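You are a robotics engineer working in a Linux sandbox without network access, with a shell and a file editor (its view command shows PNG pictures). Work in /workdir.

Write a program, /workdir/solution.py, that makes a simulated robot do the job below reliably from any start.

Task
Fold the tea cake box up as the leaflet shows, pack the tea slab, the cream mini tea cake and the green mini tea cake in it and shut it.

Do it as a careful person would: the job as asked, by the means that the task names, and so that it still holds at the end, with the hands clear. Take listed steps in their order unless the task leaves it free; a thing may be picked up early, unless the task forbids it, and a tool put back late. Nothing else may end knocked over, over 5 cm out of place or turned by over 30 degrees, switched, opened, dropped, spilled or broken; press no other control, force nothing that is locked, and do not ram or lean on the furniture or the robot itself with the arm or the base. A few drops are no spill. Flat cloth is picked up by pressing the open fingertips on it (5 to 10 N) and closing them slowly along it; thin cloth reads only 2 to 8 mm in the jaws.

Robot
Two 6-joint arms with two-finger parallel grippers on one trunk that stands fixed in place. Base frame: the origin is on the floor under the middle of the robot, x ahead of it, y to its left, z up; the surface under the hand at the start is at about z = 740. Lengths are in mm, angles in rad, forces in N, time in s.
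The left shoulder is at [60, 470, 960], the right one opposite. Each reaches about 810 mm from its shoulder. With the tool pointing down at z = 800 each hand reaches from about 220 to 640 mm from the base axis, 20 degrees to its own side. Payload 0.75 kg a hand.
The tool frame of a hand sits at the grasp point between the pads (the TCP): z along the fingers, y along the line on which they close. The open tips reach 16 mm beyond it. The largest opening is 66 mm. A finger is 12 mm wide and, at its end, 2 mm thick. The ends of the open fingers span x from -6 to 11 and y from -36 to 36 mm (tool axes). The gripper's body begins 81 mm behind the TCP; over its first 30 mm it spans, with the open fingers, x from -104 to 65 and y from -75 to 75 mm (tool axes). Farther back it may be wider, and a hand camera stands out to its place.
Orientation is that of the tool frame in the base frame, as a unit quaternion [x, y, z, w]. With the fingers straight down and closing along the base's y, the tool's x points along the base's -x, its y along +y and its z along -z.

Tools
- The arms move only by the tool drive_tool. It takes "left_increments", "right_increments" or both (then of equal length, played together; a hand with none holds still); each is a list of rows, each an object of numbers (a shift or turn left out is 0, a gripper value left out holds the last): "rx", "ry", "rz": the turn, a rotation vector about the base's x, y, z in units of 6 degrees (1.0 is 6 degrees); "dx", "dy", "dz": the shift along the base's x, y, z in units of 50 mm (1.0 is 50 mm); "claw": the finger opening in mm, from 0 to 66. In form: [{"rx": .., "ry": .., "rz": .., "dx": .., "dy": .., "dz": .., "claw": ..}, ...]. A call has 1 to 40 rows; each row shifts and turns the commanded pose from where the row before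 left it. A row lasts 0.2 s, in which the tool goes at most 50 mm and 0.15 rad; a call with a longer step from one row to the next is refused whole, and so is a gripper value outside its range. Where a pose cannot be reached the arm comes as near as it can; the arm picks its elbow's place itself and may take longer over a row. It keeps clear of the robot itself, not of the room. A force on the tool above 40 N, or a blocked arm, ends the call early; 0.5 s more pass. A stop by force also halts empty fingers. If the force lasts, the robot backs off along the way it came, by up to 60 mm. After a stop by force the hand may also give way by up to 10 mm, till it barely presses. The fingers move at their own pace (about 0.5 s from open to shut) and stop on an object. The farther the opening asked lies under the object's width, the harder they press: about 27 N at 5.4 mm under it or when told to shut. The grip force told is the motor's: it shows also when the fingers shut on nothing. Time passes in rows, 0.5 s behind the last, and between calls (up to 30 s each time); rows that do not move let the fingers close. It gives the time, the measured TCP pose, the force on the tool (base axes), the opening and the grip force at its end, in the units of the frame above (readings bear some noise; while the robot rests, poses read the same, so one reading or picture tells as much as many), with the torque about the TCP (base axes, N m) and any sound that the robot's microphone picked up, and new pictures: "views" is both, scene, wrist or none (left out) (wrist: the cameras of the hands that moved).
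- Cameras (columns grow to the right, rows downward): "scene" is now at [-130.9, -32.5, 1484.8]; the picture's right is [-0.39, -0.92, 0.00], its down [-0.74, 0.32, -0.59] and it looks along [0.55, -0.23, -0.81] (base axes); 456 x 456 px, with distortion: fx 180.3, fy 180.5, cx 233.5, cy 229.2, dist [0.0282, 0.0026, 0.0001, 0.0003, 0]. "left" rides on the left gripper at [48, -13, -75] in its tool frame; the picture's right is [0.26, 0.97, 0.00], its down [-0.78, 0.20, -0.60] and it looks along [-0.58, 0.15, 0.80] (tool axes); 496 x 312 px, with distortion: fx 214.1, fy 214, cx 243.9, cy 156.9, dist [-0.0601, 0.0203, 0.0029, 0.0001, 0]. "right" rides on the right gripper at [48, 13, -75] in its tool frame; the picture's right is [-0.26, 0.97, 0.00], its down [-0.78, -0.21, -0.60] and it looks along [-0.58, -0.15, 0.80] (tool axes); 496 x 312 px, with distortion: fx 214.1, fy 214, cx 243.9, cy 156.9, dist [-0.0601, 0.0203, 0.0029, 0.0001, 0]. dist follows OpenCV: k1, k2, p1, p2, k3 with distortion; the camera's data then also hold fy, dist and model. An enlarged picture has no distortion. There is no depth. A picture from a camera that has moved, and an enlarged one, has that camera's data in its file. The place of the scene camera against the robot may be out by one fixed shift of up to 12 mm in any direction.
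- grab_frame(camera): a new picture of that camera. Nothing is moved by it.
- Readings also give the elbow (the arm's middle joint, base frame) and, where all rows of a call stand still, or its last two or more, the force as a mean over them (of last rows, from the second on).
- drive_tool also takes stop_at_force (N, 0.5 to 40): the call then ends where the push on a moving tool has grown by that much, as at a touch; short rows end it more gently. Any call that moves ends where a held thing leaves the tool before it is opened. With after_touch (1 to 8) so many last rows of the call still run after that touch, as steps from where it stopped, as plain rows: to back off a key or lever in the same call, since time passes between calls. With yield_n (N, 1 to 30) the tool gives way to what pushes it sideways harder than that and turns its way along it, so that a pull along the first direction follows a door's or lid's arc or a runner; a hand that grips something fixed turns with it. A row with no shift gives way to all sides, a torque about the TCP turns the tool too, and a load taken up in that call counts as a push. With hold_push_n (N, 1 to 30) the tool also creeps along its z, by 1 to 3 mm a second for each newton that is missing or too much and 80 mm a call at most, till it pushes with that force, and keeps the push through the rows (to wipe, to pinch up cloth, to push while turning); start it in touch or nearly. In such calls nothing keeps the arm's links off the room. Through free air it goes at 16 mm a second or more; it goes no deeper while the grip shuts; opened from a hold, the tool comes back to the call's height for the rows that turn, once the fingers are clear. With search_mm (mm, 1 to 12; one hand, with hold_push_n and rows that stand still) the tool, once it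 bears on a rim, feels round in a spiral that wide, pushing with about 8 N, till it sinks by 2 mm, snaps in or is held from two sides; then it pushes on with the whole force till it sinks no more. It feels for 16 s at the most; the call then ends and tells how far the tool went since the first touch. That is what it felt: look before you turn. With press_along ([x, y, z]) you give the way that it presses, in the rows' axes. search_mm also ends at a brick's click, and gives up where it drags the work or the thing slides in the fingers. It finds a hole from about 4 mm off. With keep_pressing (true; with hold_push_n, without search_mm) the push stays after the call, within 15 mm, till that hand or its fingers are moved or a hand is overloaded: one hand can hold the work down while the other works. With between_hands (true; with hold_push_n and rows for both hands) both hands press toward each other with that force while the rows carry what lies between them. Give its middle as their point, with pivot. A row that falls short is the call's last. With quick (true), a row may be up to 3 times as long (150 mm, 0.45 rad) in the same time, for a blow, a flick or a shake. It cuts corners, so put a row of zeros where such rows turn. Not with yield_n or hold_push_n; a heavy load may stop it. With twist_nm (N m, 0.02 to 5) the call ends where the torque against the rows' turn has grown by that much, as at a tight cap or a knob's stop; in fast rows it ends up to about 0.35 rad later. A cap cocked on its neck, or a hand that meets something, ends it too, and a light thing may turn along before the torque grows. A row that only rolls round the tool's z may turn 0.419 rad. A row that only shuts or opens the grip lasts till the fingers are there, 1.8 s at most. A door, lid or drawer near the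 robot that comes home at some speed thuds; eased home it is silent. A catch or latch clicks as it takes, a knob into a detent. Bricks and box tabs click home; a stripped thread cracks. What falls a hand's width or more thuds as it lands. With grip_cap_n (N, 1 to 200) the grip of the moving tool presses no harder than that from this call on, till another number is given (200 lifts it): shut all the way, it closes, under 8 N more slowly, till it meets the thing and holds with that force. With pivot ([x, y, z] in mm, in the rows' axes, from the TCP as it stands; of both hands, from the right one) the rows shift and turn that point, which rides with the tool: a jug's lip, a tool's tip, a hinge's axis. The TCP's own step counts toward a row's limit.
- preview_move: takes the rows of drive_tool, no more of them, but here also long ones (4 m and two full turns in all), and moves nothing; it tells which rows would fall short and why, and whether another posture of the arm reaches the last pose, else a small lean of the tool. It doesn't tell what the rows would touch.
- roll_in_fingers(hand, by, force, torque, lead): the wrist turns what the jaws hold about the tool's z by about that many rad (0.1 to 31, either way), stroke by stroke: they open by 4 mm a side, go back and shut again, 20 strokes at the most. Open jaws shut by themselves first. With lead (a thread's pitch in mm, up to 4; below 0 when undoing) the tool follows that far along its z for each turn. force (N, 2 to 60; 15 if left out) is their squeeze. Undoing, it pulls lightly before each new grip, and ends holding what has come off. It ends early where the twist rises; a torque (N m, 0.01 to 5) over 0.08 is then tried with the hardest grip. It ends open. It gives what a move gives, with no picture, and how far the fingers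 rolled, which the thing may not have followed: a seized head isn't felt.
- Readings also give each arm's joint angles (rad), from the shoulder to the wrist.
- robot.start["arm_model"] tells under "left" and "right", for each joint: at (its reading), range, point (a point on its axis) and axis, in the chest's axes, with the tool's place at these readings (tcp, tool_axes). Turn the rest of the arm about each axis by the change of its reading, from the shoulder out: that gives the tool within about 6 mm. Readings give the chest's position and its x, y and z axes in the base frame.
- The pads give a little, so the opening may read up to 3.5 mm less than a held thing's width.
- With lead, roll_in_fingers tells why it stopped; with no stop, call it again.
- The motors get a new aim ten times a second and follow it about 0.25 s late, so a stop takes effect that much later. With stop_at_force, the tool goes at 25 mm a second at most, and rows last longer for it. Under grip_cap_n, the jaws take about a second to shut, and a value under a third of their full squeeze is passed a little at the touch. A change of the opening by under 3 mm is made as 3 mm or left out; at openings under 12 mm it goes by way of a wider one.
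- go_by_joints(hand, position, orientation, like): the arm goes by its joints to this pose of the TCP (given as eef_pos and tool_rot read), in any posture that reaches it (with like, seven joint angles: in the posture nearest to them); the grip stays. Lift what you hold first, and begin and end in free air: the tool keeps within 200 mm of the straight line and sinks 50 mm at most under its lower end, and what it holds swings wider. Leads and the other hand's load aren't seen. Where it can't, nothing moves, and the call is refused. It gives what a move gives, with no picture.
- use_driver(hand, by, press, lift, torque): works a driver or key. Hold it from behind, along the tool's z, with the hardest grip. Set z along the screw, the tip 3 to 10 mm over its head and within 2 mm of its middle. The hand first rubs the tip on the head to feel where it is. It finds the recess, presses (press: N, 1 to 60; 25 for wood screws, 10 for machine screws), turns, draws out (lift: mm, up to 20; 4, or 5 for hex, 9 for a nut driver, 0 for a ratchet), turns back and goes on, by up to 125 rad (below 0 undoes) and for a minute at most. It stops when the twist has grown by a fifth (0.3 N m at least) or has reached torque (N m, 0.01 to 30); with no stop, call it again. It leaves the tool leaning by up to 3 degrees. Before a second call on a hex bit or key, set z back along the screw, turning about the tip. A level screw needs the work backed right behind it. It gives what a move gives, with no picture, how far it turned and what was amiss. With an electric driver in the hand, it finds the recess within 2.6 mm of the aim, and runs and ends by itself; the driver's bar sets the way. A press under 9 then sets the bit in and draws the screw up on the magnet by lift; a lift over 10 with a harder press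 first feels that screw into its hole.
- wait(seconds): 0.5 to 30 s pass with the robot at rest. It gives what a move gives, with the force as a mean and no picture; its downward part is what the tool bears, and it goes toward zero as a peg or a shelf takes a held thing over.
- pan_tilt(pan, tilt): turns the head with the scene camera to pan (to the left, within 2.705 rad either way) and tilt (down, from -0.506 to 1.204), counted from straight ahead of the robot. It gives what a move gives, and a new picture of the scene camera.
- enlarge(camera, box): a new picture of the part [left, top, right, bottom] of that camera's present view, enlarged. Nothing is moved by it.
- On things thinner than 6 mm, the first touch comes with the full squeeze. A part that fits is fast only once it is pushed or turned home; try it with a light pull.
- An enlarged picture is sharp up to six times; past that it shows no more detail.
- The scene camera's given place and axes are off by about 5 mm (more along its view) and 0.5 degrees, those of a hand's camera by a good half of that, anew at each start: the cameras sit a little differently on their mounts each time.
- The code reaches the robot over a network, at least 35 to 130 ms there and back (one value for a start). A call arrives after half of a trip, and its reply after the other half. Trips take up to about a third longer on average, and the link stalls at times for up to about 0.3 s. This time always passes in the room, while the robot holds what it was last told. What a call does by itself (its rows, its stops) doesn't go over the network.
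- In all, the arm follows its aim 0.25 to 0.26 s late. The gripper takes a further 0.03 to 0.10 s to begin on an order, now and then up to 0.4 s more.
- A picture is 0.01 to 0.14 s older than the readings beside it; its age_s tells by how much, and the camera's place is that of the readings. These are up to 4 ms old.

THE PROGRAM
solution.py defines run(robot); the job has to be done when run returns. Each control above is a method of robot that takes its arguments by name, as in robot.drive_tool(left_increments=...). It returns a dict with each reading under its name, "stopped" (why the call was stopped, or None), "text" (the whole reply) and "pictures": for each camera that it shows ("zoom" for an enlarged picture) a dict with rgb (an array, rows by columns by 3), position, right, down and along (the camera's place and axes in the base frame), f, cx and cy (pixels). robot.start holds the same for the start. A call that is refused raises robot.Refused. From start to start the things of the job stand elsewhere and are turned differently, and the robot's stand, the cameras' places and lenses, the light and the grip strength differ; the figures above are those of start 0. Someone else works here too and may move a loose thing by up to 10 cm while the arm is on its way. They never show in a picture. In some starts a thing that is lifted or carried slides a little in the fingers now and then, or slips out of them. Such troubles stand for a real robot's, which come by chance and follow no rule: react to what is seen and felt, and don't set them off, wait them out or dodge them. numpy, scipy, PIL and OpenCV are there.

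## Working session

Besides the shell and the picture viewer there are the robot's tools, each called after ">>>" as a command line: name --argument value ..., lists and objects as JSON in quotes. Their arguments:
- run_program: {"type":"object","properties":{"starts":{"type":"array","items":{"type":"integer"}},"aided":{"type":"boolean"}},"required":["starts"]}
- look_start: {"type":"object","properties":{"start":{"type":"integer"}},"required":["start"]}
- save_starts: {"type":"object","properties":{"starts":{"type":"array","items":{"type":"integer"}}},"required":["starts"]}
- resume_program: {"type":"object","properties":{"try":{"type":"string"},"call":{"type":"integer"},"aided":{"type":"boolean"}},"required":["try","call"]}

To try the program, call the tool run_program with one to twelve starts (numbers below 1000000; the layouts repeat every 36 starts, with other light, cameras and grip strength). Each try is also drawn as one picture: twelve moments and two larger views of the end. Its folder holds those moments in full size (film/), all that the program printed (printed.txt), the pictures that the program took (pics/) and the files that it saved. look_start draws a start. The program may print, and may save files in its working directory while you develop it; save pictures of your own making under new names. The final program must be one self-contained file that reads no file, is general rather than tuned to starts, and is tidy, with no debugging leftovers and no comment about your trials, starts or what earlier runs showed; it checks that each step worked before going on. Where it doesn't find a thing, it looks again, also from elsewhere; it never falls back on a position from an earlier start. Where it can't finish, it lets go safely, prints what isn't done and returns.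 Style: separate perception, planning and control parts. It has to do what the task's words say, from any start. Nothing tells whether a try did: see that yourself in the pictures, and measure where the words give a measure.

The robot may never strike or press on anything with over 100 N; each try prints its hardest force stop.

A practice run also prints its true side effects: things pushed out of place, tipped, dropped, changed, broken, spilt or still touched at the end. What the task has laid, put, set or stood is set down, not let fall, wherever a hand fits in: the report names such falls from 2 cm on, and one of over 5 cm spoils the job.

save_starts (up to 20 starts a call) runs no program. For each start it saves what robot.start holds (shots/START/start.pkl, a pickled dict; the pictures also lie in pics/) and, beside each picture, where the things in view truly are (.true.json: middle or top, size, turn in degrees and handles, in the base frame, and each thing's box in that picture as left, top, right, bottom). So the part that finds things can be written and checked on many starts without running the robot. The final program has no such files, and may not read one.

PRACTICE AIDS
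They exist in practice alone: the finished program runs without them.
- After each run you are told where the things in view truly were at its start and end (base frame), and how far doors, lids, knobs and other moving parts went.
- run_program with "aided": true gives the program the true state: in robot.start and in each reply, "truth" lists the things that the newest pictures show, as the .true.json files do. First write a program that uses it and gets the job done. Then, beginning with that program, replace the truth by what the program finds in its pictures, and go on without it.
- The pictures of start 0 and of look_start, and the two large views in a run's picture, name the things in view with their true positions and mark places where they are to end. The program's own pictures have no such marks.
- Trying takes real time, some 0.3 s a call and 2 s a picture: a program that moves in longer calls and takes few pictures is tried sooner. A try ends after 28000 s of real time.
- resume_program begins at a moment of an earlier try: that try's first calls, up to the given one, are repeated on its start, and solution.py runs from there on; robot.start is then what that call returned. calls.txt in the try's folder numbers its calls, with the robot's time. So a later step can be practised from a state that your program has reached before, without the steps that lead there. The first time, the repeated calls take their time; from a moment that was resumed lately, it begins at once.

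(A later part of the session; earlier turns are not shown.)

```bash
cd /workdir && cat src/d_control.py; sed -n 1,215p src/d_moves.py
```

```text
# ---------------------------------------------------------------------------------------------------------------------
# Control
# ---------------------------------------------------------------------------------------------------------------------

class Hand:
    """One arm. Turns true poses of a fingertip into drive rows, making up for soft, sticky joints.

    Moves are queued here and played by the driver. A force is what the tip pushes with: the joints
    are told to go that much beyond the pose.
    """

    JOINTS = [0, 1, 3, 4, 5, 6]
    SLACK = vec(4.9, 12.2, 8.9, 2.9, 3.0, 5.6) / 1000
    STIFFNESS = vec(69, 230, 225, 70, 40, 10)

    def __init__(self, name, reading, belief):
        self.name, self.side, self.belief = name, SIDES[name], belief
        self.arm, self.tip, self.gripping = Arm(self.side), TIP, False
        self.restart(reading)

    def note(self, reading):
        rot = Rotation.from_quat(reading[self.name + '_tool_rot']).as_matrix()
        near = np.array(reading[self.name + '_joint angles'])[self.JOINTS]
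        self.read_q = self.arm.inverse(vec(*reading[self.name + '_eef_pos']), rot, near)[0]
        self.opening = reading[self.name + '_opening']

    def restart(self, reading):
        """Take the measured pose as the commanded one, as the robot does after a stop."""
        self.note(reading)
        self.q, self.drag, self.force, self.path = self.read_q, np.zeros(6), NONE, []
        self.commanded = self.queued = self.read_q - self.arm.sag(self.read_q)

    def pose_at(self, q):
        position, rot = self.arm.forward(q, self.belief[self.name])
        return position + rot @ self.tip, rot

    def aim(self):
        return self.pose_at(self.q)

    def where(self):
        return self.pose_at(self.read_q)

    def lag(self):
        return self.aim()[0] - self.where()[0]

    def room(self, point, rot):
        return self.arm.inverse(point - rot @ self.tip, rot, None, self.belief[self.name])[1]

    def solve(self, point, rot, near=None):
        q, room = self.arm.inverse(point - rot @ self.tip, rot, near, self.belief[self.name])
        if room < 0.005:
            raise OutOfReach(self.name, self.arm.shoulder - point)
        return q

    def step(self, q, force=None, claw=None):
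        """Queue the row that takes the joints to `q`."""
        self.force = self.force if force is None else force
        self.gripping &= not claw
        self.drag = np.clip(self.drag + (q - self.q) / 0.002, -1, 1)
        self.q = q
        command = (q - self.arm.sag(q) + self.SLACK * self.drag
                   + self.arm.torques(q, self.force, self.aim()[0]) / self.STIFFNESS)
        self.path += self.bridge(self.queued, command, claw)
        self.queued = command

    def bridge(self, start, end, claw, rows=1):
        """Joint commands from `start` to `end`, each within one row's limits."""
        (p0, r0), (p1, r1) = self.arm.forward(start), self.arm.forward(end)
        parts = max(rows, int(max(np.linalg.norm(p1 - p0) / 45, np.linalg.norm(rotvec(r1 @ r0.T)) / 0.14)) + 1)
        return [(start + (end - start) * (part + 1) / parts, claw) for part in range(parts)]

    def rows(self, count):
        """The next `count` queued commands as increments."""
        rows, (p0, r0) = [], self.arm.forward(self.commanded)
        for command, claw in self.path[:count]:
            p1, r1 = self.arm.forward(command)
            values = np.r_[(p1 - p0) / 50, np.degrees(rotvec(r1 @ r0.T)) / 6]
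            rows.append(dict(zip(('dx', 'dy', 'dz', 'rx', 'ry', 'rz'), map(float, values))))
            if claw is not None:
                rows[-1]['claw'] = float(np.clip(claw, 0, 66))
            p0, r0 = p1, r1
        return rows + [{'dx': 0.0}] * (count - len(rows))

    def played(self, count):
        if self.path:
            self.commanded, self.path = self.path[:count][-1][0], self.path[count:]

    def rejoin(self, count):
        """Go on from where a harmless stop after `count` rows has left the hand."""
        self.path = self.path[count:] or [(self.queued, None)]
        self.commanded = self.read_q - self.arm.sag(self.read_q)
        self.path[:1] = self.bridge(self.commanded, *self.path[0], rows=3)

    def rebase(self, error):
        """The robot's commanded pose has turned out to lie off by these joint angles."""
        self.commanded = self.queued = self.queued + error

    def to(self, point, rot=None, force=None, claw=None):
        self.step(self.solve(point, self.aim()[1] if rot is None else rot, self.q), force, claw)

    def line(self, point, rot=None, pace=15.0, force=None, claw=None, rows=1):
        """Queue a straight move at `pace` mm a row; the force changes evenly on the way."""
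        (p0, r0), f0 = self.aim(), self.force
        f1 = f0 if force is None else force
        spin = NONE if rot is None else rotvec(rot @ r0.T)
        count = max(rows, int(max(np.linalg.norm(point - p0) / pace, np.linalg.norm(spin) / 0.09)) + 1)
        for t in np.arange(1, count + 1) / count:
            self.to(p0 + (point - p0) * t, from_rotvec(spin * t) @ r0, f0 + (f1 - f0) * t, claw)

    def shift(self, by, **how):
        self.line(self.aim()[0] + by, **how)

    def push(self, force, rows=3):
        self.shift(NONE, force=force, rows=rows)

    def jaws(self, opening, rows=4):
        self.shift(NONE, claw=opening, rows=rows)

    def swing(self, point, rot, claw=None):
        """Queue a move through free air along a straight line in joint space."""
        q0, q1 = self.q, self.solve(point, rot)
        poses = [self.arm.forward(q0 + (q1 - q0) * t) for t in np.linspace(0, 1, 11)]
        count = 2 + int(10 * max(max(np.linalg.norm(a[0] - b[0]) / 35, np.linalg.norm(rotvec(a[1] @ b[1].T)) / 0.125)
                                 for a, b in zip(poses, poses[1:])))
        for t in np.arange(1, count + 1) / count:
            self.step(q0 + (q1 - q0) * t, NONE, claw)

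    def trim(self):
        """Queue rows that take out what is left between the planned and the measured joints."""
        q, error = self.q, self.q - self.read_q
        self.q = q - error * (abs(error) > 0.002)
        self.step(q)
        self.step(q)


class Driver:
    """Plays the rows that the hands have queued."""

    def __init__(self, robot, belief):
        self.robot, self.clicks, self.unsure = robot, 0, True
        self.hands = [Hand(name, robot.start, belief) for name in SIDES]

    def go(self, **options):
        while any(hand.path for hand in self.hands):
            count = min(40, max(len(hand.path) for hand in self.hands))
            rows = {hand.name + '_increments': hand.rows(count) for hand in self.hands if hand.path}
            try:
                reading = self.robot.drive_tool(**rows, **options)
            except self.robot.Refused as refusal:
                self.forget()
                raise Trouble(f'a move was refused ({refusal})') from refusal
            self.clicks += str(reading.get('heard')).count('click')
            stop = reading['stopped'] or ''.join(str(value) for key, value in reading.items() if 'reach' in key)
            self.unsure |= bool(stop)
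            for hand in self.hands:
                hand.note(reading)
                if 'held thing left' in stop:
                    hand.rejoin(int(re.search(r'row (\d+)', stop).group(1)) - 1)
                elif stop:
                    hand.restart(reading)
                else:
                    hand.played(count)
            if stop and 'held thing left' not in stop:
                raise Trouble(f'a move was cut short ({stop})')

    def forget(self):
        """Drop what is queued."""
        for hand in self.hands:
            if hand.path:
                hand.q, hand.queued, hand.force, hand.path = hand.read_q, hand.commanded, NONE, []

    def settle(self, hand):
        """Bring a hand to rest on its aim in free air."""
        self.go()
        hand.trim()
        self.go()
        if np.linalg.norm(hand.lag()) > 2:
            hand.rebase(np.clip(hand.read_q - hand.q, -0.015, 0.015))
            self.unsure = True
            hand.trim()
            self.go()

    def zero(self):
        """Find where the robot's commanded poses lie, by a small slow move there and back in free air."""
        errors = []
        for sign in (1, -1):
            for hand in self.hands:
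                q = hand.q
                for t in (3, 6, 5, 4, 3, 2, 1, 0):
                    hand.step(q + sign * t * vec(1, 1, -1, 1, 1, -1) * 0.006)
            self.go()
            errors.append([hand.read_q - hand.q for hand in self.hands])
        for hand, error in zip(self.hands, np.mean(errors, 0)):
            hand.rebase(error)
        self.unsure = False



class Moves:
    """What the hands do with the box and the tea."""

    FULL_GRIP = 200

    def __init__(self, robot, belief):
        self.belief, self.driver = belief, Driver(robot, belief)
        self.left, self.right = self.hands = self.driver.hands
        self.pins = {}  # the hands that hold the box down, and where
        self.load = None  # the tea in the right hand: where it lay, how it was taken and how high it is carried
        self.lid_radius = None  # how far from its crease the right hand touches the lid

    @property
    def box(self):
        return self.belief.box()

    def pair(self, name):
        """The hand of this name, and the other one."""
        return self.hands[::SIDES[name]]

    def go(self, **options):
        self.driver.go(**options)

    def grip(self, hand, force):
        self.go()
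        hand.jaws(0, rows=8 if force < 8 else 6)
        hand.gripping = True
        self.go(grip_cap_n=force)

    def rise(self, hand, height):
        """Stop pushing and go straight up, as far as the arm can."""
        if hand.force.any():
            hand.push(NONE, rows=2)
        point, rot = hand.aim()
        for goal in np.arange(TABLE + height, point[2], -10):
            if hand.room(vec(*point[:2], goal), rot) > 0.025:
                return hand.line(vec(*point[:2], goal), pace=20)
        return None

    def lift_clear(self):
        """Raise the hands; one that pins the box goes last, so that the other cannot carry it along."""
        for hand in self.hands:
            if hand not in self.pins:
                self.rise(hand, 110)
        self.go()
        for hand in self.pins:
            self.rise(hand, 110)
        self.pins = {}
        self.go()

    def park(self):
        """Take the hands out of the way and out of the scene camera's view."""
        close = np.linalg.norm(self.left.aim()[0] - self.right.aim()[0]) < 200
        for hand in self.hands:
            self.rise(hand, 110)
            if close and hand is self.right:
                hand.shift(NONE, rows=4)
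            hand.tip, home = TIP, vec(330, 400 * hand.side, 990)
            if np.linalg.norm(hand.aim()[0] - home) > 20:
                hand.swing(home, from_own_side(hand.side, 10))
        self.go()
        if self.driver.unsure:
            self.driver.zero()

    def let_go(self):
        """Give up the move in hand: stop pushing, pin the box again, and open the jaws if they may be on something."""
        self.driver.forget()
        for hand in self.hands:
            hand.push(NONE)
        for hand, spot in self.pins.items():
            if np.linalg.norm(hand.aim()[0] - self.box.at(*spot, CARD)) > 30:
                self.poise_to_hold(hand, spot, 32)
                self.hold(hand, spot, 0)
            hand.push(-10 * Z)
        self.go()
        if self.load and self.holds(self.load[0]):
            tea, pose, rot, height = self.load
            self.rise(self.right, height + GRIP_HEIGHT)
            self.over(pose, rot, height)
            self.set_down(tea, pose)
        for hand in self.hands:
            if hand.opening > 1.5 or hand.gripping:
                hand.jaws(66)
        self.load = None
        self.go()

    def withdraw(self):
        """Let go and lift the hands, even if there is more trouble on the way."""
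        for _ in range(3):
            with contextlib.suppress(Trouble):
                self.let_go()
                self.lift_clear()
                return

    def poise(self, hand, tip, point, rot, opening, height=80):
        """Bring a point of the fingers over a place on the box."""
        box = self.box
        self.rise(hand, 70)
        hand.tip = tip
        hand.swing(box.at(*point[:2], height), box.rot @ rot, opening)

    def poise_to_hold(self, hand, spot, lean=28):
        self.poise(hand, HEEL, spot, self.box.rot.T @ from_own_side(hand.side, lean), 0)

    def hold(self, hand, spot, force=HOLD):
        """Come down on the flat card from above and pin it to the table."""
        box, self.pins[hand] = self.box, spot
        hand.line(box.at(*spot, max(15, hand.aim()[0][2] - TABLE)))
        hand.line(box.at(*spot, 15))
        hand.line(box.at(*spot, CARD), pace=4)
        hand.push(-force * Z)

    def drag(self, hands, goal, pace=12):
        """Slide the box over the table under the fingertips that press on it."""
        box, way = self.box, goal - self.box.pose
        grips = [box.local(hand.aim()[0]) for hand in hands]
        count = 2 + int((np.linalg.norm(way[:2]) + 3 * abs(way[2])) / pace)
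        for t in np.arange(1, count + 1) / count:
            x, y, yaw = box.pose + way * t
            for hand, grip in zip(hands, grips):
                point = vec(x, y, TABLE) + turnd(Z, yaw) @ grip
                hand.to(point, force=-8 * Z + 3.5 * unit(point - hand.aim()[0]))
        for hand in hands:
            hand.push(-8 * Z, rows=2)
        self.pins = {}
        self.go()

    def touch_down(self, hand, crease):
        """Set the biting fingertip on the table beyond a panel's edge. Gives the crease's place at the height felt."""
        start = self.box.at(*crease.start)
        self.rise(hand, 15)
        hand.line(vec(*start[:2], hand.aim()[0][2]))
        hand.line(start + 12 * Z)
        hand.line(start - 2.5 * Z, pace=3)
        hand.push(-4 * Z, rows=2)
        self.go()
        return vec(*self.box.at(*crease.hinge)[:2], hand.where()[0][2])

    def bite(self, hand, holder, crease, hinge, force, glide=1.5, seat=0.0):
        """Slide the fingertip against the panel's edge. It bears on the table with `glide` on its way,
        and then with `seat`, so that it bites at the foot. Tells how far beyond the edge it has stopped."""
        way = self.box.along(*crease.way)
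        hand.line(hinge + (crease.length + 8) * way, force=-(glide + 0.5) * Z)
        hand.line(hinge + (crease.length - 1) * way, force=-3 * way - glide * Z, rows=4)
        hand.push(-3 * way - seat * Z, rows=2)
        hand.line(hinge + crease.length * way, force=-force * way - seat * Z, rows=3)
        holder.push(-crease.hold * Z + force / 2 * way, rows=9)
        self.go()
        return (hand.where()[0] - hinge) @ way - crease.length

    def pry(self, hand, holder, crease):
        """Lift a flat panel by the friction on its edge, so that it keeps a gap that a fingertip can enter.
        Gives the crease's place as felt at the edge."""
        way, length = self.box.along(*crease.way), crease.length
        for glide in (2.3, 4, 6):
            hinge = self.touch_down(hand, crease)
            beyond = self.bite(hand, holder, crease, hinge, crease.bite, glide, seat=6)
            if beyond > -12:
                break
            holder.push(-crease.hold * Z)
        else:
            raise Trouble('the fingertip does not catch the edge')
        hinge, aside = hinge + np.clip(beyond, -4, 4) * way, self.box.along(crease.aside, 0, 0)
        hand.push(aside - crease.bite * way - 2 * Z, rows=1)
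        for angle in (0, *range(2, 15, 3), *range(17, crease.up + 18, 4)):
            lift = crease.lift * np.interp(angle, [0, 10, 30], [0, 0.62, 0.95])
            bite = crease.bite * np.interp(angle, [29, 49], [1, 0.55])
            hand.to(hinge + length * ray(way, angle),
                    force=aside + lift * ray(way, angle + 90) - bite * ray(way, 0.85 * angle))
            if angle > min(crease.up - 8, 28):
                self.go()
                edge = hand.where()[0] - hinge
                if np.hypot(edge @ way, edge[2]) < length - 9:
                    raise Trouble('the fingertip slipped off the edge')
                if edge @ ray(way, crease.up + 90) > 0:
                    break
        holder.push(-crease.hold * Z, rows=2)
        hand.line(hinge + (length + 3) * ray(way, crease.up - 8), force=NONE, rows=2)
        hand.line(hinge + (length + 10) * ray(way, crease.up / 2), rows=2)
        hand.line(hinge + (length + 8) * way, pace=3)
        return hinge

    def push_over(self, hand, holder, crease, hinge):
        """Push a panel far over, since the card springs back about half of the way."""
        way = self.box.along(*crease.way)

        def under(angle):
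            radius = crease.length - np.interp(angle, [25, 60, 100, 150], [0, 12, 12, 9])
            return hinge + radius * ray(way, angle) + np.interp(angle, [90, 180], [0, 4]) * Z

        self.bite(hand, holder, crease, hinge, crease.chock)
        for angle in (2, 5, 9, 14, 20, 26, 33, *np.linspace(40, crease.over, (crease.over - 30) // 10)):
            push = (crease.lift * np.interp(angle, [0, 15, 30, 90], [0, 0.6, 0.9, 0.6]) * ray(way, angle + 90)
                    - np.interp(angle, crease.fade, [crease.chock, 0]) * ray(way, angle))
            hand.to(under(angle), force=push)
            holder.push(-np.interp(angle, [120, 160], [crease.hold, 13]) * Z - (push @ way) / 2 * way, rows=1)
        hand.push(crease.press * ray(way, crease.over + 90), rows=4)
        self.go()
        holder.push(-crease.hold * Z, rows=2)
        hand.push(NONE, rows=2)
        for angle in np.arange(crease.over, crease.springs_to - 30, -15):
            hand.to(under(angle))
        hand.line(hinge + (crease.length * cosd(crease.springs_to - 30) + 12) * way + 95 * Z)
        self.go()

    def swing_ear(self, hand, ear):
        box = self.box
        hand.tip = ear.tip
        hand.line(box.at(*ear.sweep(-80)[:2], 70), box.rot @ ear.rot, claw=66)
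        hand.line(box.at(*ear.sweep(-80)))
        for angle in (*range(-65, 51, 12), *range(60, 161, 10)):
            outward = box.along(*ear.signs * vec(cosd(angle), sind(angle), 0))
            hand.to(box.at(*ear.sweep(angle)), force=-1.5 * (angle > 0) * outward)
        for angle in (145, 130, 115):
```

```bash
cd /workdir && cat src/b_perception.py
```

```text
# ---------------------------------------------------------------------------------------------------------------------
# Perception
# ---------------------------------------------------------------------------------------------------------------------

class Camera:
    """Where a picture was taken from, and through what lens."""

    def __init__(self, picture):
        self.size = vec(*picture['rgb'].shape[1::-1])
        self.position = vec(*picture['position'])
        self.axes = Rotation.from_matrix(np.transpose([picture[key] for key in ('right', 'down', 'along')])).as_matrix()
        self.focal = vec(picture['f'], picture.get('fy') or picture['f'])
        self.middle = vec(picture['cx'], picture['cy'])
        self.dist = np.zeros(5) if picture.get('dist') is None else vec(*picture['dist'])

    def carried(self, old, new):
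        """The camera after the frame that it rides on has gone from the pose `old` to `new`."""
        other, rot = copy.copy(self), new[1] @ old[1].T
        other.position, other.axes = new[0] + rot @ (self.position - old[0]), rot @ self.axes
        return other

    def nudged(self, errors, pivot):
        return self.carried((pivot, np.eye(3)), (pivot + errors[:3], from_rotvec(errors[3:])))

    def project(self, points):
        local = (points - self.position) @ self.axes
        x, y = np.moveaxis(local[..., :2] / np.maximum(local[..., 2:], 5), -1, 0)
        k1, k2, p1, p2, k3 = self.dist
        r2 = np.minimum(x * x + y * y, 3)
        scale = 1 + r2 * (k1 + r2 * (k2 + r2 * k3))
        bent = np.stack([x * scale + 2 * p1 * x * y + p2 * (r2 + 2 * x * x),
                         y * scale + 2 * p2 * x * y + p1 * (r2 + 2 * y * y)], -1)
        return np.clip(bent * self.focal + self.middle, -1e4, 1e4)

    def rays(self, pixels):
        bent = (pixels - self.middle) / self.focal
        flat = cv2.undistortPoints(bent.reshape(-1, 1, 2), np.eye(3), self.dist).reshape(bent.shape)
        return unit(np.concatenate([flat, np.ones_like(flat[..., :1])], -1)) @ self.axes.T


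def sample(image, pixels, outside=0.0):
    return map_coordinates(image, [pixels[..., 1], pixels[..., 0]], order=1, cval=outside)


def square(size):
    return np.ones((size, size), np.uint8)


class Picture:
    """A picture taken apart into hues that shadows leave alone, the dashed cut edges of the card,
    and the places that the black robot hides. If `unprinted`, thin lines and letters are wiped out first."""

    def __init__(self, picture, unprinted=False):
        self.camera, rgb = Camera(picture), np.uint8(picture['rgb'])
        if unprinted:
            rgb = cv2.medianBlur(rgb, 11)
        red, green, blue = cv2.split(cv2.GaussianBlur(np.float32(rgb), (0, 0), 0.6))
        self.light = red + green + blue
        self.warm = (red - blue) / (red + blue + 40)
        self.green = (2 * green - red - blue) / (2 * green + red + blue + 80)
        shade = np.log(self.light + 90)
        self.dashes = cv2.GaussianBlur(abs(shade - cv2.medianBlur(shade, 5)), (0, 0), 1.2)
        black = (self.light < 0.42 * np.percentile(self.light, 90)) & (self.warm < 0.16)
        self.hidden = np.float32(cv2.dilate(cv2.morphologyEx(np.uint8(black), cv2.MORPH_OPEN, square(7)), square(7)))

    def shows(self, pixels):
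        return sample(self.hidden, pixels, 1.0) < 0.5

    def drop(self, field, pixels, normals):
        return sample(field, pixels - normals) - sample(field, pixels + normals)


class BoxOutline:
    """The edges of the box that a camera can make out: its silhouette, and cut edges that face the camera."""

    def __init__(self, camera, box, panel=None):
        chosen = np.ones_like(EDGE_CUT) if panel is None else EDGE_PANELS == NAMES.index(panel)
        panels, points, ways = EDGE_PANELS[chosen], EDGE_POINTS[chosen], EDGE_WAYS[chosen]
        outward = np.cross(ways, Z)
        places = box.placed(panels, points)
        pixels = camera.project(places)
        along, out, up = (camera.project(box.placed(panels, points + way)) - pixels
                          for way in (ways, outward, Z * CARD / 2))
        normals = unit(along)[:, ::-1] * (1, -1)
        normals *= np.sign((out * normals).sum(1))[:, None]
        bulge = (up * normals).sum(1)
        brink = pixels + abs(bulge)[:, None] * normals
        probes = brink + vec(-1.5, 2, 4.5)[:, None, None] * normals
        inside, free, beyond = np.isinf(box.depth(camera.position, camera.rays(probes)))
        views = places - camera.position
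        nearest = box.depth(camera.position, unit(views))
        facing = -(box.turned(panels, outward) * unit(views)).sum(1)
        silhouette = free & beyond & ~inside & (nearest > np.linalg.norm(views, axis=1) - 30)
        rim = (EDGE_CUT[chosen] & ~free & (facing > 0.5) & (abs(bulge) > 0.7) & (places[:, 2] > TABLE + 8)
               & (nearest > np.linalg.norm(views, axis=1) - 4))
        keep = (silhouette | rim) & (np.linalg.norm(along, axis=1) > 0.2)
        points = points + (silhouette * np.sign(bulge))[:, None] * Z * CARD / 2
        self.panels, self.points, self.normals, self.rim = panels[keep], points[keep], normals[keep], rim[keep]

    def pixels(self, camera, box):
        return camera.project(box.placed(self.panels, self.points))

    def strength(self, picture, probes):
        """How much the picture looks like this edge at each probe; 1 is a clear edge."""
        drop = picture.drop(picture.warm, probes, self.normals[:, None]) / 0.14
        return np.where(self.rim[:, None], sample(picture.dashes, probes) / 0.12, np.maximum(drop, -0.6 * drop))

    def support(self, picture, camera, box, reach):
        """Grows with each point that has an edge within `reach` pixels, and falls with each that has none."""
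        pixels = self.pixels(camera, box)
        probes = pixels[:, None] + np.arange(-reach, reach + 0.1)[:, None] * self.normals[:, None]
        return (np.clip(self.strength(picture, probes).max(1), 0, 1) - 0.4) @ picture.shows(pixels)


class TeaOutline:
    """The silhouette of a piece of tea."""

    def __init__(self, tea, camera, pose):
        flat = camera.project(tea.placed(pose, tea.corners))
        hull = cv2.convexHull(np.float32(flat), returnPoints=False).ravel()
        self.points, ways = dotted(tea.corners[hull], 4)
        along = camera.project(tea.placed(pose, self.points + ways)) - self.pixels(camera, pose)
        self.normals = unit(along)[:, ::-1] * (1, -1)

    def pixels(self, camera, pose):
        return camera.project(Tea.placed(pose, self.points))

    def strength(self, picture, probes):
        drops = [picture.drop(hue, probes, 1.5 * self.normals[:, None]) for hue in (picture.warm, picture.green)]
        return np.hypot(*drops) / 0.08


class Fit:
    """Draws a model's outline onto the edges in a picture, starting from a Gaussian guess at the model's values.

    `scene(values)` gives a camera and a thing, and `outline(camera, thing)` the edges that should show.
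    """

    def __init__(self, picture, scene, outline, mean, covariance, reaches, free=None, start=None):
        root, count = np.linalg.cholesky(covariance), len(mean)
        nudges = np.diag(np.sqrt(np.diag(covariance)) / 100)
        away = np.zeros(count) if start is None else start
        for reach in reaches:
            values = mean + root @ away
            edges = outline(*scene(values))
            pixels = edges.pixels(*scene(values))
            slopes = np.zeros((len(pixels), count))
            for k in range(count) if free is None else free:
                moved = edges.pixels(*scene(values + nudges[k])) - pixels
                slopes[:, k] = (moved * edges.normals).sum(1) / nudges[k, k]
            slopes = slopes @ root
            offsets, found = self.search(picture, edges, pixels, reach)
            change = np.zeros(count)
            for _ in range(5):
                misses = offsets - slopes @ change
                weights = found / (1 + (misses / max(reach / 4, 0.7)) ** 2) / max(reach / 2, 1.5) ** 2
                sureness = slopes.T @ (slopes * weights[:, None]) + np.eye(count)
                change = np.linalg.solve(sureness, slopes.T @ (offsets * weights) - away)
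            away = away + change
        self.values, self.covariance = mean + root @ away, root @ np.linalg.inv(sureness) @ root.T
        self.hits = (found & (abs(misses) < 0.75 * reach)).sum()
        self.share = self.hits / max(picture.shows(pixels).sum(), 1)
        self.merit = self.hits * (1 + self.share) - away @ away / 2

    @staticmethod
    def search(picture, edges, pixels, reach):
        """How far along its normal the best edge lies from each point, and whether there is one."""
        steps = np.arange(-reach, reach + 0.1, 0.5)
        probes = pixels[:, None] + steps[:, None] * edges.normals[:, None]
        strengths = edges.strength(picture, probes) * picture.shows(probes)
        best = (np.minimum(strengths, 1) * (1 - 0.4 * abs(steps) / reach) + 0.3 * strengths).argmax(1)
        near = np.clip(best[:, None] + np.arange(-2, 3), 0, len(steps) - 1)
        weights = np.maximum(np.take_along_axis(strengths, near, 1), 1e-3) ** 4
        return (steps[near] * weights).sum(1) / weights.sum(1), weights[:, 2] > 0.35 ** 4


class Belief:
    """What the pictures have shown so far: one Gaussian over the errors of the arms and cameras and the box's state."""

    ARM = [0.012] * 3 + [0.04] * 3 + [4] * 3 + [0.01] * 3 + [3] * 3 + [0.006] * 3
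    SPREADS = {'left': ARM, 'right': ARM, 'scene': [9] * 3 + [0.01] * 3, 'shake': [0.4] * 3 + [0.002] * 3,
               'pose': [10, 10, 4], **{name: [0.01] for name in NAMES}}

    def __init__(self):
        owners = np.array([name for name, spreads in self.SPREADS.items() for _ in spreads])
        self.places = {name: np.flatnonzero(owners == name) for name in self.SPREADS}
        self.values = np.zeros(len(owners))
        self.covariance = np.diag(np.concatenate(list(self.SPREADS.values())) ** 2.0)

    def __getitem__(self, name):
        return self.values[self.places[name]]

    def guess(self, name, values, spreads=None):
        """Replace what is known of one part by a fresh guess."""
        places = self.places[name]
        self.values[places] = values
        self.covariance[places] = self.covariance[:, places] = 0
        self.covariance[places, places] = np.square(self.SPREADS[name] if spreads is None else spreads)

    def expect(self, folds, spread):
        for panel, fold in folds.items():
            self.guess(panel, fold, spread)

    def slide(self, way):
        """Take note that the box has slid this far over the table."""
        self.values[self.places['pose'][:2]] += way[:2]
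        self.loosen('pose', (2, 2, 1))

    def loosen(self, name, spreads):
        self.covariance[self.places[name], self.places[name]] += np.square(spreads)

    def box(self, values=None):
        values = self.values if values is None else values
        return Box(values[self.places['pose']], values[-len(NAMES):])

    def camera(self, shot, values=None):
        """The true place of the camera that took a shot."""
        values = self.values if values is None else values
        camera, errors = shot.picture.camera, values[self.places[shot.source]]
        if shot.source == 'scene':
            camera = camera.nudged(errors, camera.position)
        else:
            told, true = shot.arm.forward(shot.q), shot.arm.forward(shot.q, errors)
            camera = camera.carried(told, true)
            camera = camera.nudged(np.r_[true[1] @ errors[12:15], true[1] @ errors[15:]], camera.position)
        aimed_at = camera.position + camera.axes[:, 2] * (camera.position[2] - TABLE)
        return camera.nudged(values[self.places['shake']], aimed_at)

    def fit(self, shot, reaches, tries=1):
        """The best of some fits of the box's outline to a shot."""
        self.guess('shake', 0)
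        loose = [name for name in NAMES if self.covariance[self.places[name], self.places[name]] > 0.01]
        free = np.concatenate([self.places[name] for name in (shot.source, 'shake', 'pose', *loose)])
        chance, fits = np.random.default_rng(0), []
        while len(fits) < tries and sum(fit.share > 0.85 for fit in fits) < 2:
            fits.append(Fit(shot.picture, lambda values: (self.camera(shot, values), self.box(values)), BoxOutline,
                            self.values, self.covariance, reaches, free,
                            chance.normal(size=len(self.values)) * 0.7 * bool(fits)))
        return max(fits, key=lambda fit: fit.merit)

    def adopt(self, fit):
        self.values, self.covariance = fit.values.copy(), (fit.covariance + fit.covariance.T) / 2
        self.guess('shake', 0)

    def scan(self, shots, panel, angles):
        """Take up the angle at which a panel's own edges match some shots best; in doubt, the one expected."""
        views = [(shot.picture, self.camera(shot), 1.5 if shot.source == 'scene' else 3) for shot in shots]
        values, merits = self.values.copy(), []
        for angle in angles:
            values[self.places[panel]] = angle
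            box = self.box(values)
            merits.append(sum(BoxOutline(camera, box, panel).support(picture, camera, box, reach)
                              for picture, camera, reach in views))
        surprise = np.minimum(abs(angles - self[panel]) / 6, 4)
        self.guess(panel, angles[np.argmax(merits - surprise)], 4)


class Shot:
    """A picture, with the camera that took it and, for a hand's camera, the joint angles of its arm."""

    def __init__(self, picture, source, arm=None, q=None):
        self.taken, self.picture, self.source, self.arm, self.q = picture, Picture(picture), source, arm, q


class TopView:
    """A shot laid out on a level plane, as a map of square cells."""

    CELL = 4
    GRID = np.stack(np.meshgrid(np.arange(120, 780, CELL), np.arange(-620, 560, CELL), indexing='ij'), -1)

    def __init__(self, shot, camera, height):
        self.camera, self.points = camera, np.dstack([self.GRID, np.full(self.GRID.shape[:2], TABLE + height)])
        pixels = camera.project(self.points)
        self.shown = shot.picture.shows(pixels)
        warm, green = sample(shot.picture.warm, pixels), sample(shot.picture.green, pixels)
        middle = self.shown & (abs(self.GRID[..., 0] - 420) < 110)
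        bare = middle & (warm <= np.percentile(warm[middle], 40))
        self.warm, self.green = warm - np.median(warm[bare]), green - np.median(green[bare])

    def looks_like(self, name):
        if name == 'tea slab':
            return self.green < -0.07
        if name == 'green cake':
            return self.green > 0.06
        low, high = (0.035, 0.17) if name == 'cream cake' else (0.12, 0.36)
        return (self.warm > low) & (self.warm < high) & (abs(self.green) < 0.07)

    def match(self, name, shape, yaws):
        """Where a shape, centred in its array, best covers what has the hue of `name`: the pose and a mark up to 1."""
        evidence = np.float32(2 * self.looks_like(name) - 1) * self.shown
        shape, best = np.float32(shape), []
        stencil = 2 * shape - cv2.dilate(shape, square(7))
        for yaw in yaws:
            spin = cv2.getRotationMatrix2D((len(shape) // 2,) * 2, float(yaw), 1)
            turned = cv2.warpAffine(stencil, spin, stencil.shape)
            marks = cv2.filter2D(evidence, -1, turned, borderType=cv2.BORDER_CONSTANT)
            marks = (marks + stencil.clip(max=0).sum()) / shape.sum()
            best.append((marks.max(), *self.GRID[np.unravel_index(marks.argmax(), marks.shape)], yaw))
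        mark, *pose = max(best)
        return vec(*pose), mark

    def patch(self, radius):
        """A square of cells about the origin."""
        steps = np.arange(-radius, radius + 1) * self.CELL
        return np.stack(np.meshgrid(steps, steps, 0, indexing='ij'), -1)[:, :, 0]

    def find_box(self, box):
        rays = unit(box.centre + self.patch(78) @ box.rot.T - self.camera.position)
        return self.match('card', np.isfinite(box.depth(self.camera.position, rays)), range(-180, 180, 4))

    def find_tea(self, tea):
        x, y, _ = np.moveaxis(self.patch(18), -1, 0)
        shape = np.hypot(x, y) < 29 if tea.round else (abs(x) < 51) & (abs(y) < 25)
        return self.match(tea.name, shape, [0] if tea.round else range(-90, 90, 6))

    def not_table(self, box, teas):
        """The cells that are neither bare table nor covered by the things of the job."""
        known = np.isfinite(box.depth(self.camera.position, unit(self.points - self.camera.position)))
        for tea in teas:
            known |= np.linalg.norm(self.GRID - tea.pose[:2], axis=-1) < (40 if tea.round else 62)
        known = cv2.dilate(np.uint8(known), square(5))
        odd = (cv2.GaussianBlur(self.warm, (0, 0), 1) > 0.03) | (~self.shown & (self.GRID[..., 0] < 320))
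        return self.GRID[cv2.morphologyEx(np.uint8(odd & (known == 0)), cv2.MORPH_OPEN, square(4)) > 0]


class Eyes:
    """Takes the pictures and keeps the belief and the poses of the tea up to date."""

    GAZES = ((0.0, 0.95), (0.25, 1.1), (-0.25, 0.85))

    def __init__(self, robot, belief):
        self.robot, self.belief = robot, belief
        self.gaze(0)

    def gaze(self, number):
        pan, tilt = self.GAZES[number]
        self.head = Camera(self.robot.pan_tilt(pan=pan, tilt=tilt)['pictures']['scene'])

    def scene(self, point, radius):
        """An enlarged shot of what lies within `radius` of a point."""
        half = self.head.focal[0] * radius / ((point - self.head.position) @ self.head.axes[:, 2])
        middle = np.clip(self.head.project(point), half + 1, self.head.size - half - 1)
        corners = [int(value) for value in (*middle - half, *middle + half)]
        return Shot(self.robot.enlarge(camera='scene', box=corners)['pictures']['zoom'], 'scene')

    def wrist(self, hand):
        return Shot(self.robot.grab_frame(camera=hand.name)['pictures'][hand.name], hand.name, hand.arm, hand.read_q)

    def survey(self, height=0.0):
        shot = self.scene(vec(380, -30, TABLE), 620)
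        return TopView(shot, self.belief.camera(shot), height)

    def search(self, find):
        """Look over the whole table until `find` succeeds, if need be with the head turned elsewhere."""
        for number in range(len(self.GAZES)):
            if number:
                self.gaze(number)
            found = find()
            if number:
                self.gaze(0)
            if found:
                return True
        return False

    def find_box(self, panels=(), close_ups=(), states=({},)):
        def find():
            view = self.survey()
            for state in states:
                self.belief.expect(state, 8)
                self.belief.guess('pose', view.find_box(self.belief.box())[0])
                if self.track_box(panels, close_ups, states, tries=4):
                    return True
            return False
        if not self.search(find):
            raise Trouble('the box is not to be seen')

    def track_box(self, panels=(), close_ups=(), states=({},), tries=1):
        """Fit the box near where it is believed to be, in the best of some `states`, and measure `panels` afresh.
        From one side alone a standing panel can look like a flat one; close-ups tell them apart."""
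        shot, fits = self.scene(self.belief.box().at(0, -50, 20), 265), []
        for state in states:
            belief = copy.deepcopy(self.belief)
            belief.expect(state, 8)
            belief.loosen('pose', (4, 4, 1.5))
            fits.append((belief, belief.fit(shot, (14, 8, 5, 3, 2), max(tries, len(states)))))
        belief, fit = max(fits, key=lambda pair: pair[1].merit)
        if panels:
            belief.values = fit.values
            for panel in panels:
                belief.scan([shot, *close_ups], panel, np.arange(-60 if 'ear' in panel else -9, 125, 3))
            fit = belief.fit(shot, (5, 3, 2))
        if fit.share < 0.6 or fit.hits < 60:
            return False
        self.belief.adopt(fit)
        return True

    def sight_box(self, hand, tries=1):
        """Learn from a hand's own camera where that hand truly is against the box."""
        fit = self.belief.fit(self.wrist(hand), (20, 14, 8, 5, 3, 2) if tries > 1 else (8, 5, 3, 2), tries)
        if fit.share < 0.65 or fit.hits < 40:
            return False
        self.belief.adopt(fit)
        return True

    def find_tea(self, *teas):
        missing = list(teas)

        def find():
            view = self.survey(14)
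            for tea in list(missing):
                pose, mark = view.find_tea(tea)
                if mark > 0 and self.spot_tea(tea, pose, TABLE):
                    missing.remove(tea)
            return not missing
        if not self.search(find):
            raise Trouble(f'the {missing[0].name} is not to be seen')

    def refind_tea(self, *teas):
        """Make sure that pieces of tea still lie where they did, and search for those that do not."""
        lost = [tea for tea in teas if not self.spot_tea(tea, tea.pose[:3], tea.level)]
        if lost:
            self.find_tea(*lost)

    def spot_tea(self, tea, pose, level):
        tea.pose = vec(*pose, level)
        return self.track_tea(tea, self.scene(vec(*pose[:2], level), 130))

    def track_tea(self, tea, shot, spreads=(8, 8, 5, 1)):
        """Fit a piece of tea near where it is believed to be."""
        camera, picture, chance = self.belief.camera(shot), Picture(shot.taken, True), np.random.default_rng(0)
        fit = max((Fit(picture, lambda pose: (camera, pose), lambda *scene: TeaOutline(tea, *scene), tea.pose,
                       np.diag(np.square(spreads)), (16, 10, 6, 4, 3.5), start=chance.normal(size=4) * bool(k))
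                   for k in range(14)), key=lambda fit: fit.merit)
        if fit.share < 0.5 or fit.hits < 12:
            return False
        tea.pose = fit.values
        return True
```

>>> save_starts --starts '[32,35,68,71]'

```text
shots/32: start.pkl, pics/000_scene.true.json, pics/000_right.true.json, pics/000_left.true.json
shots/35: start.pkl, pics/000_scene.true.json, pics/000_right.true.json, pics/000_left.true.json
shots/68: start.pkl, pics/000_scene.true.json, pics/000_right.true.json, pics/000_left.true.json
shots/71: start.pkl, pics/000_scene.true.json, pics/000_right.true.json, pics/000_left.true.json
```

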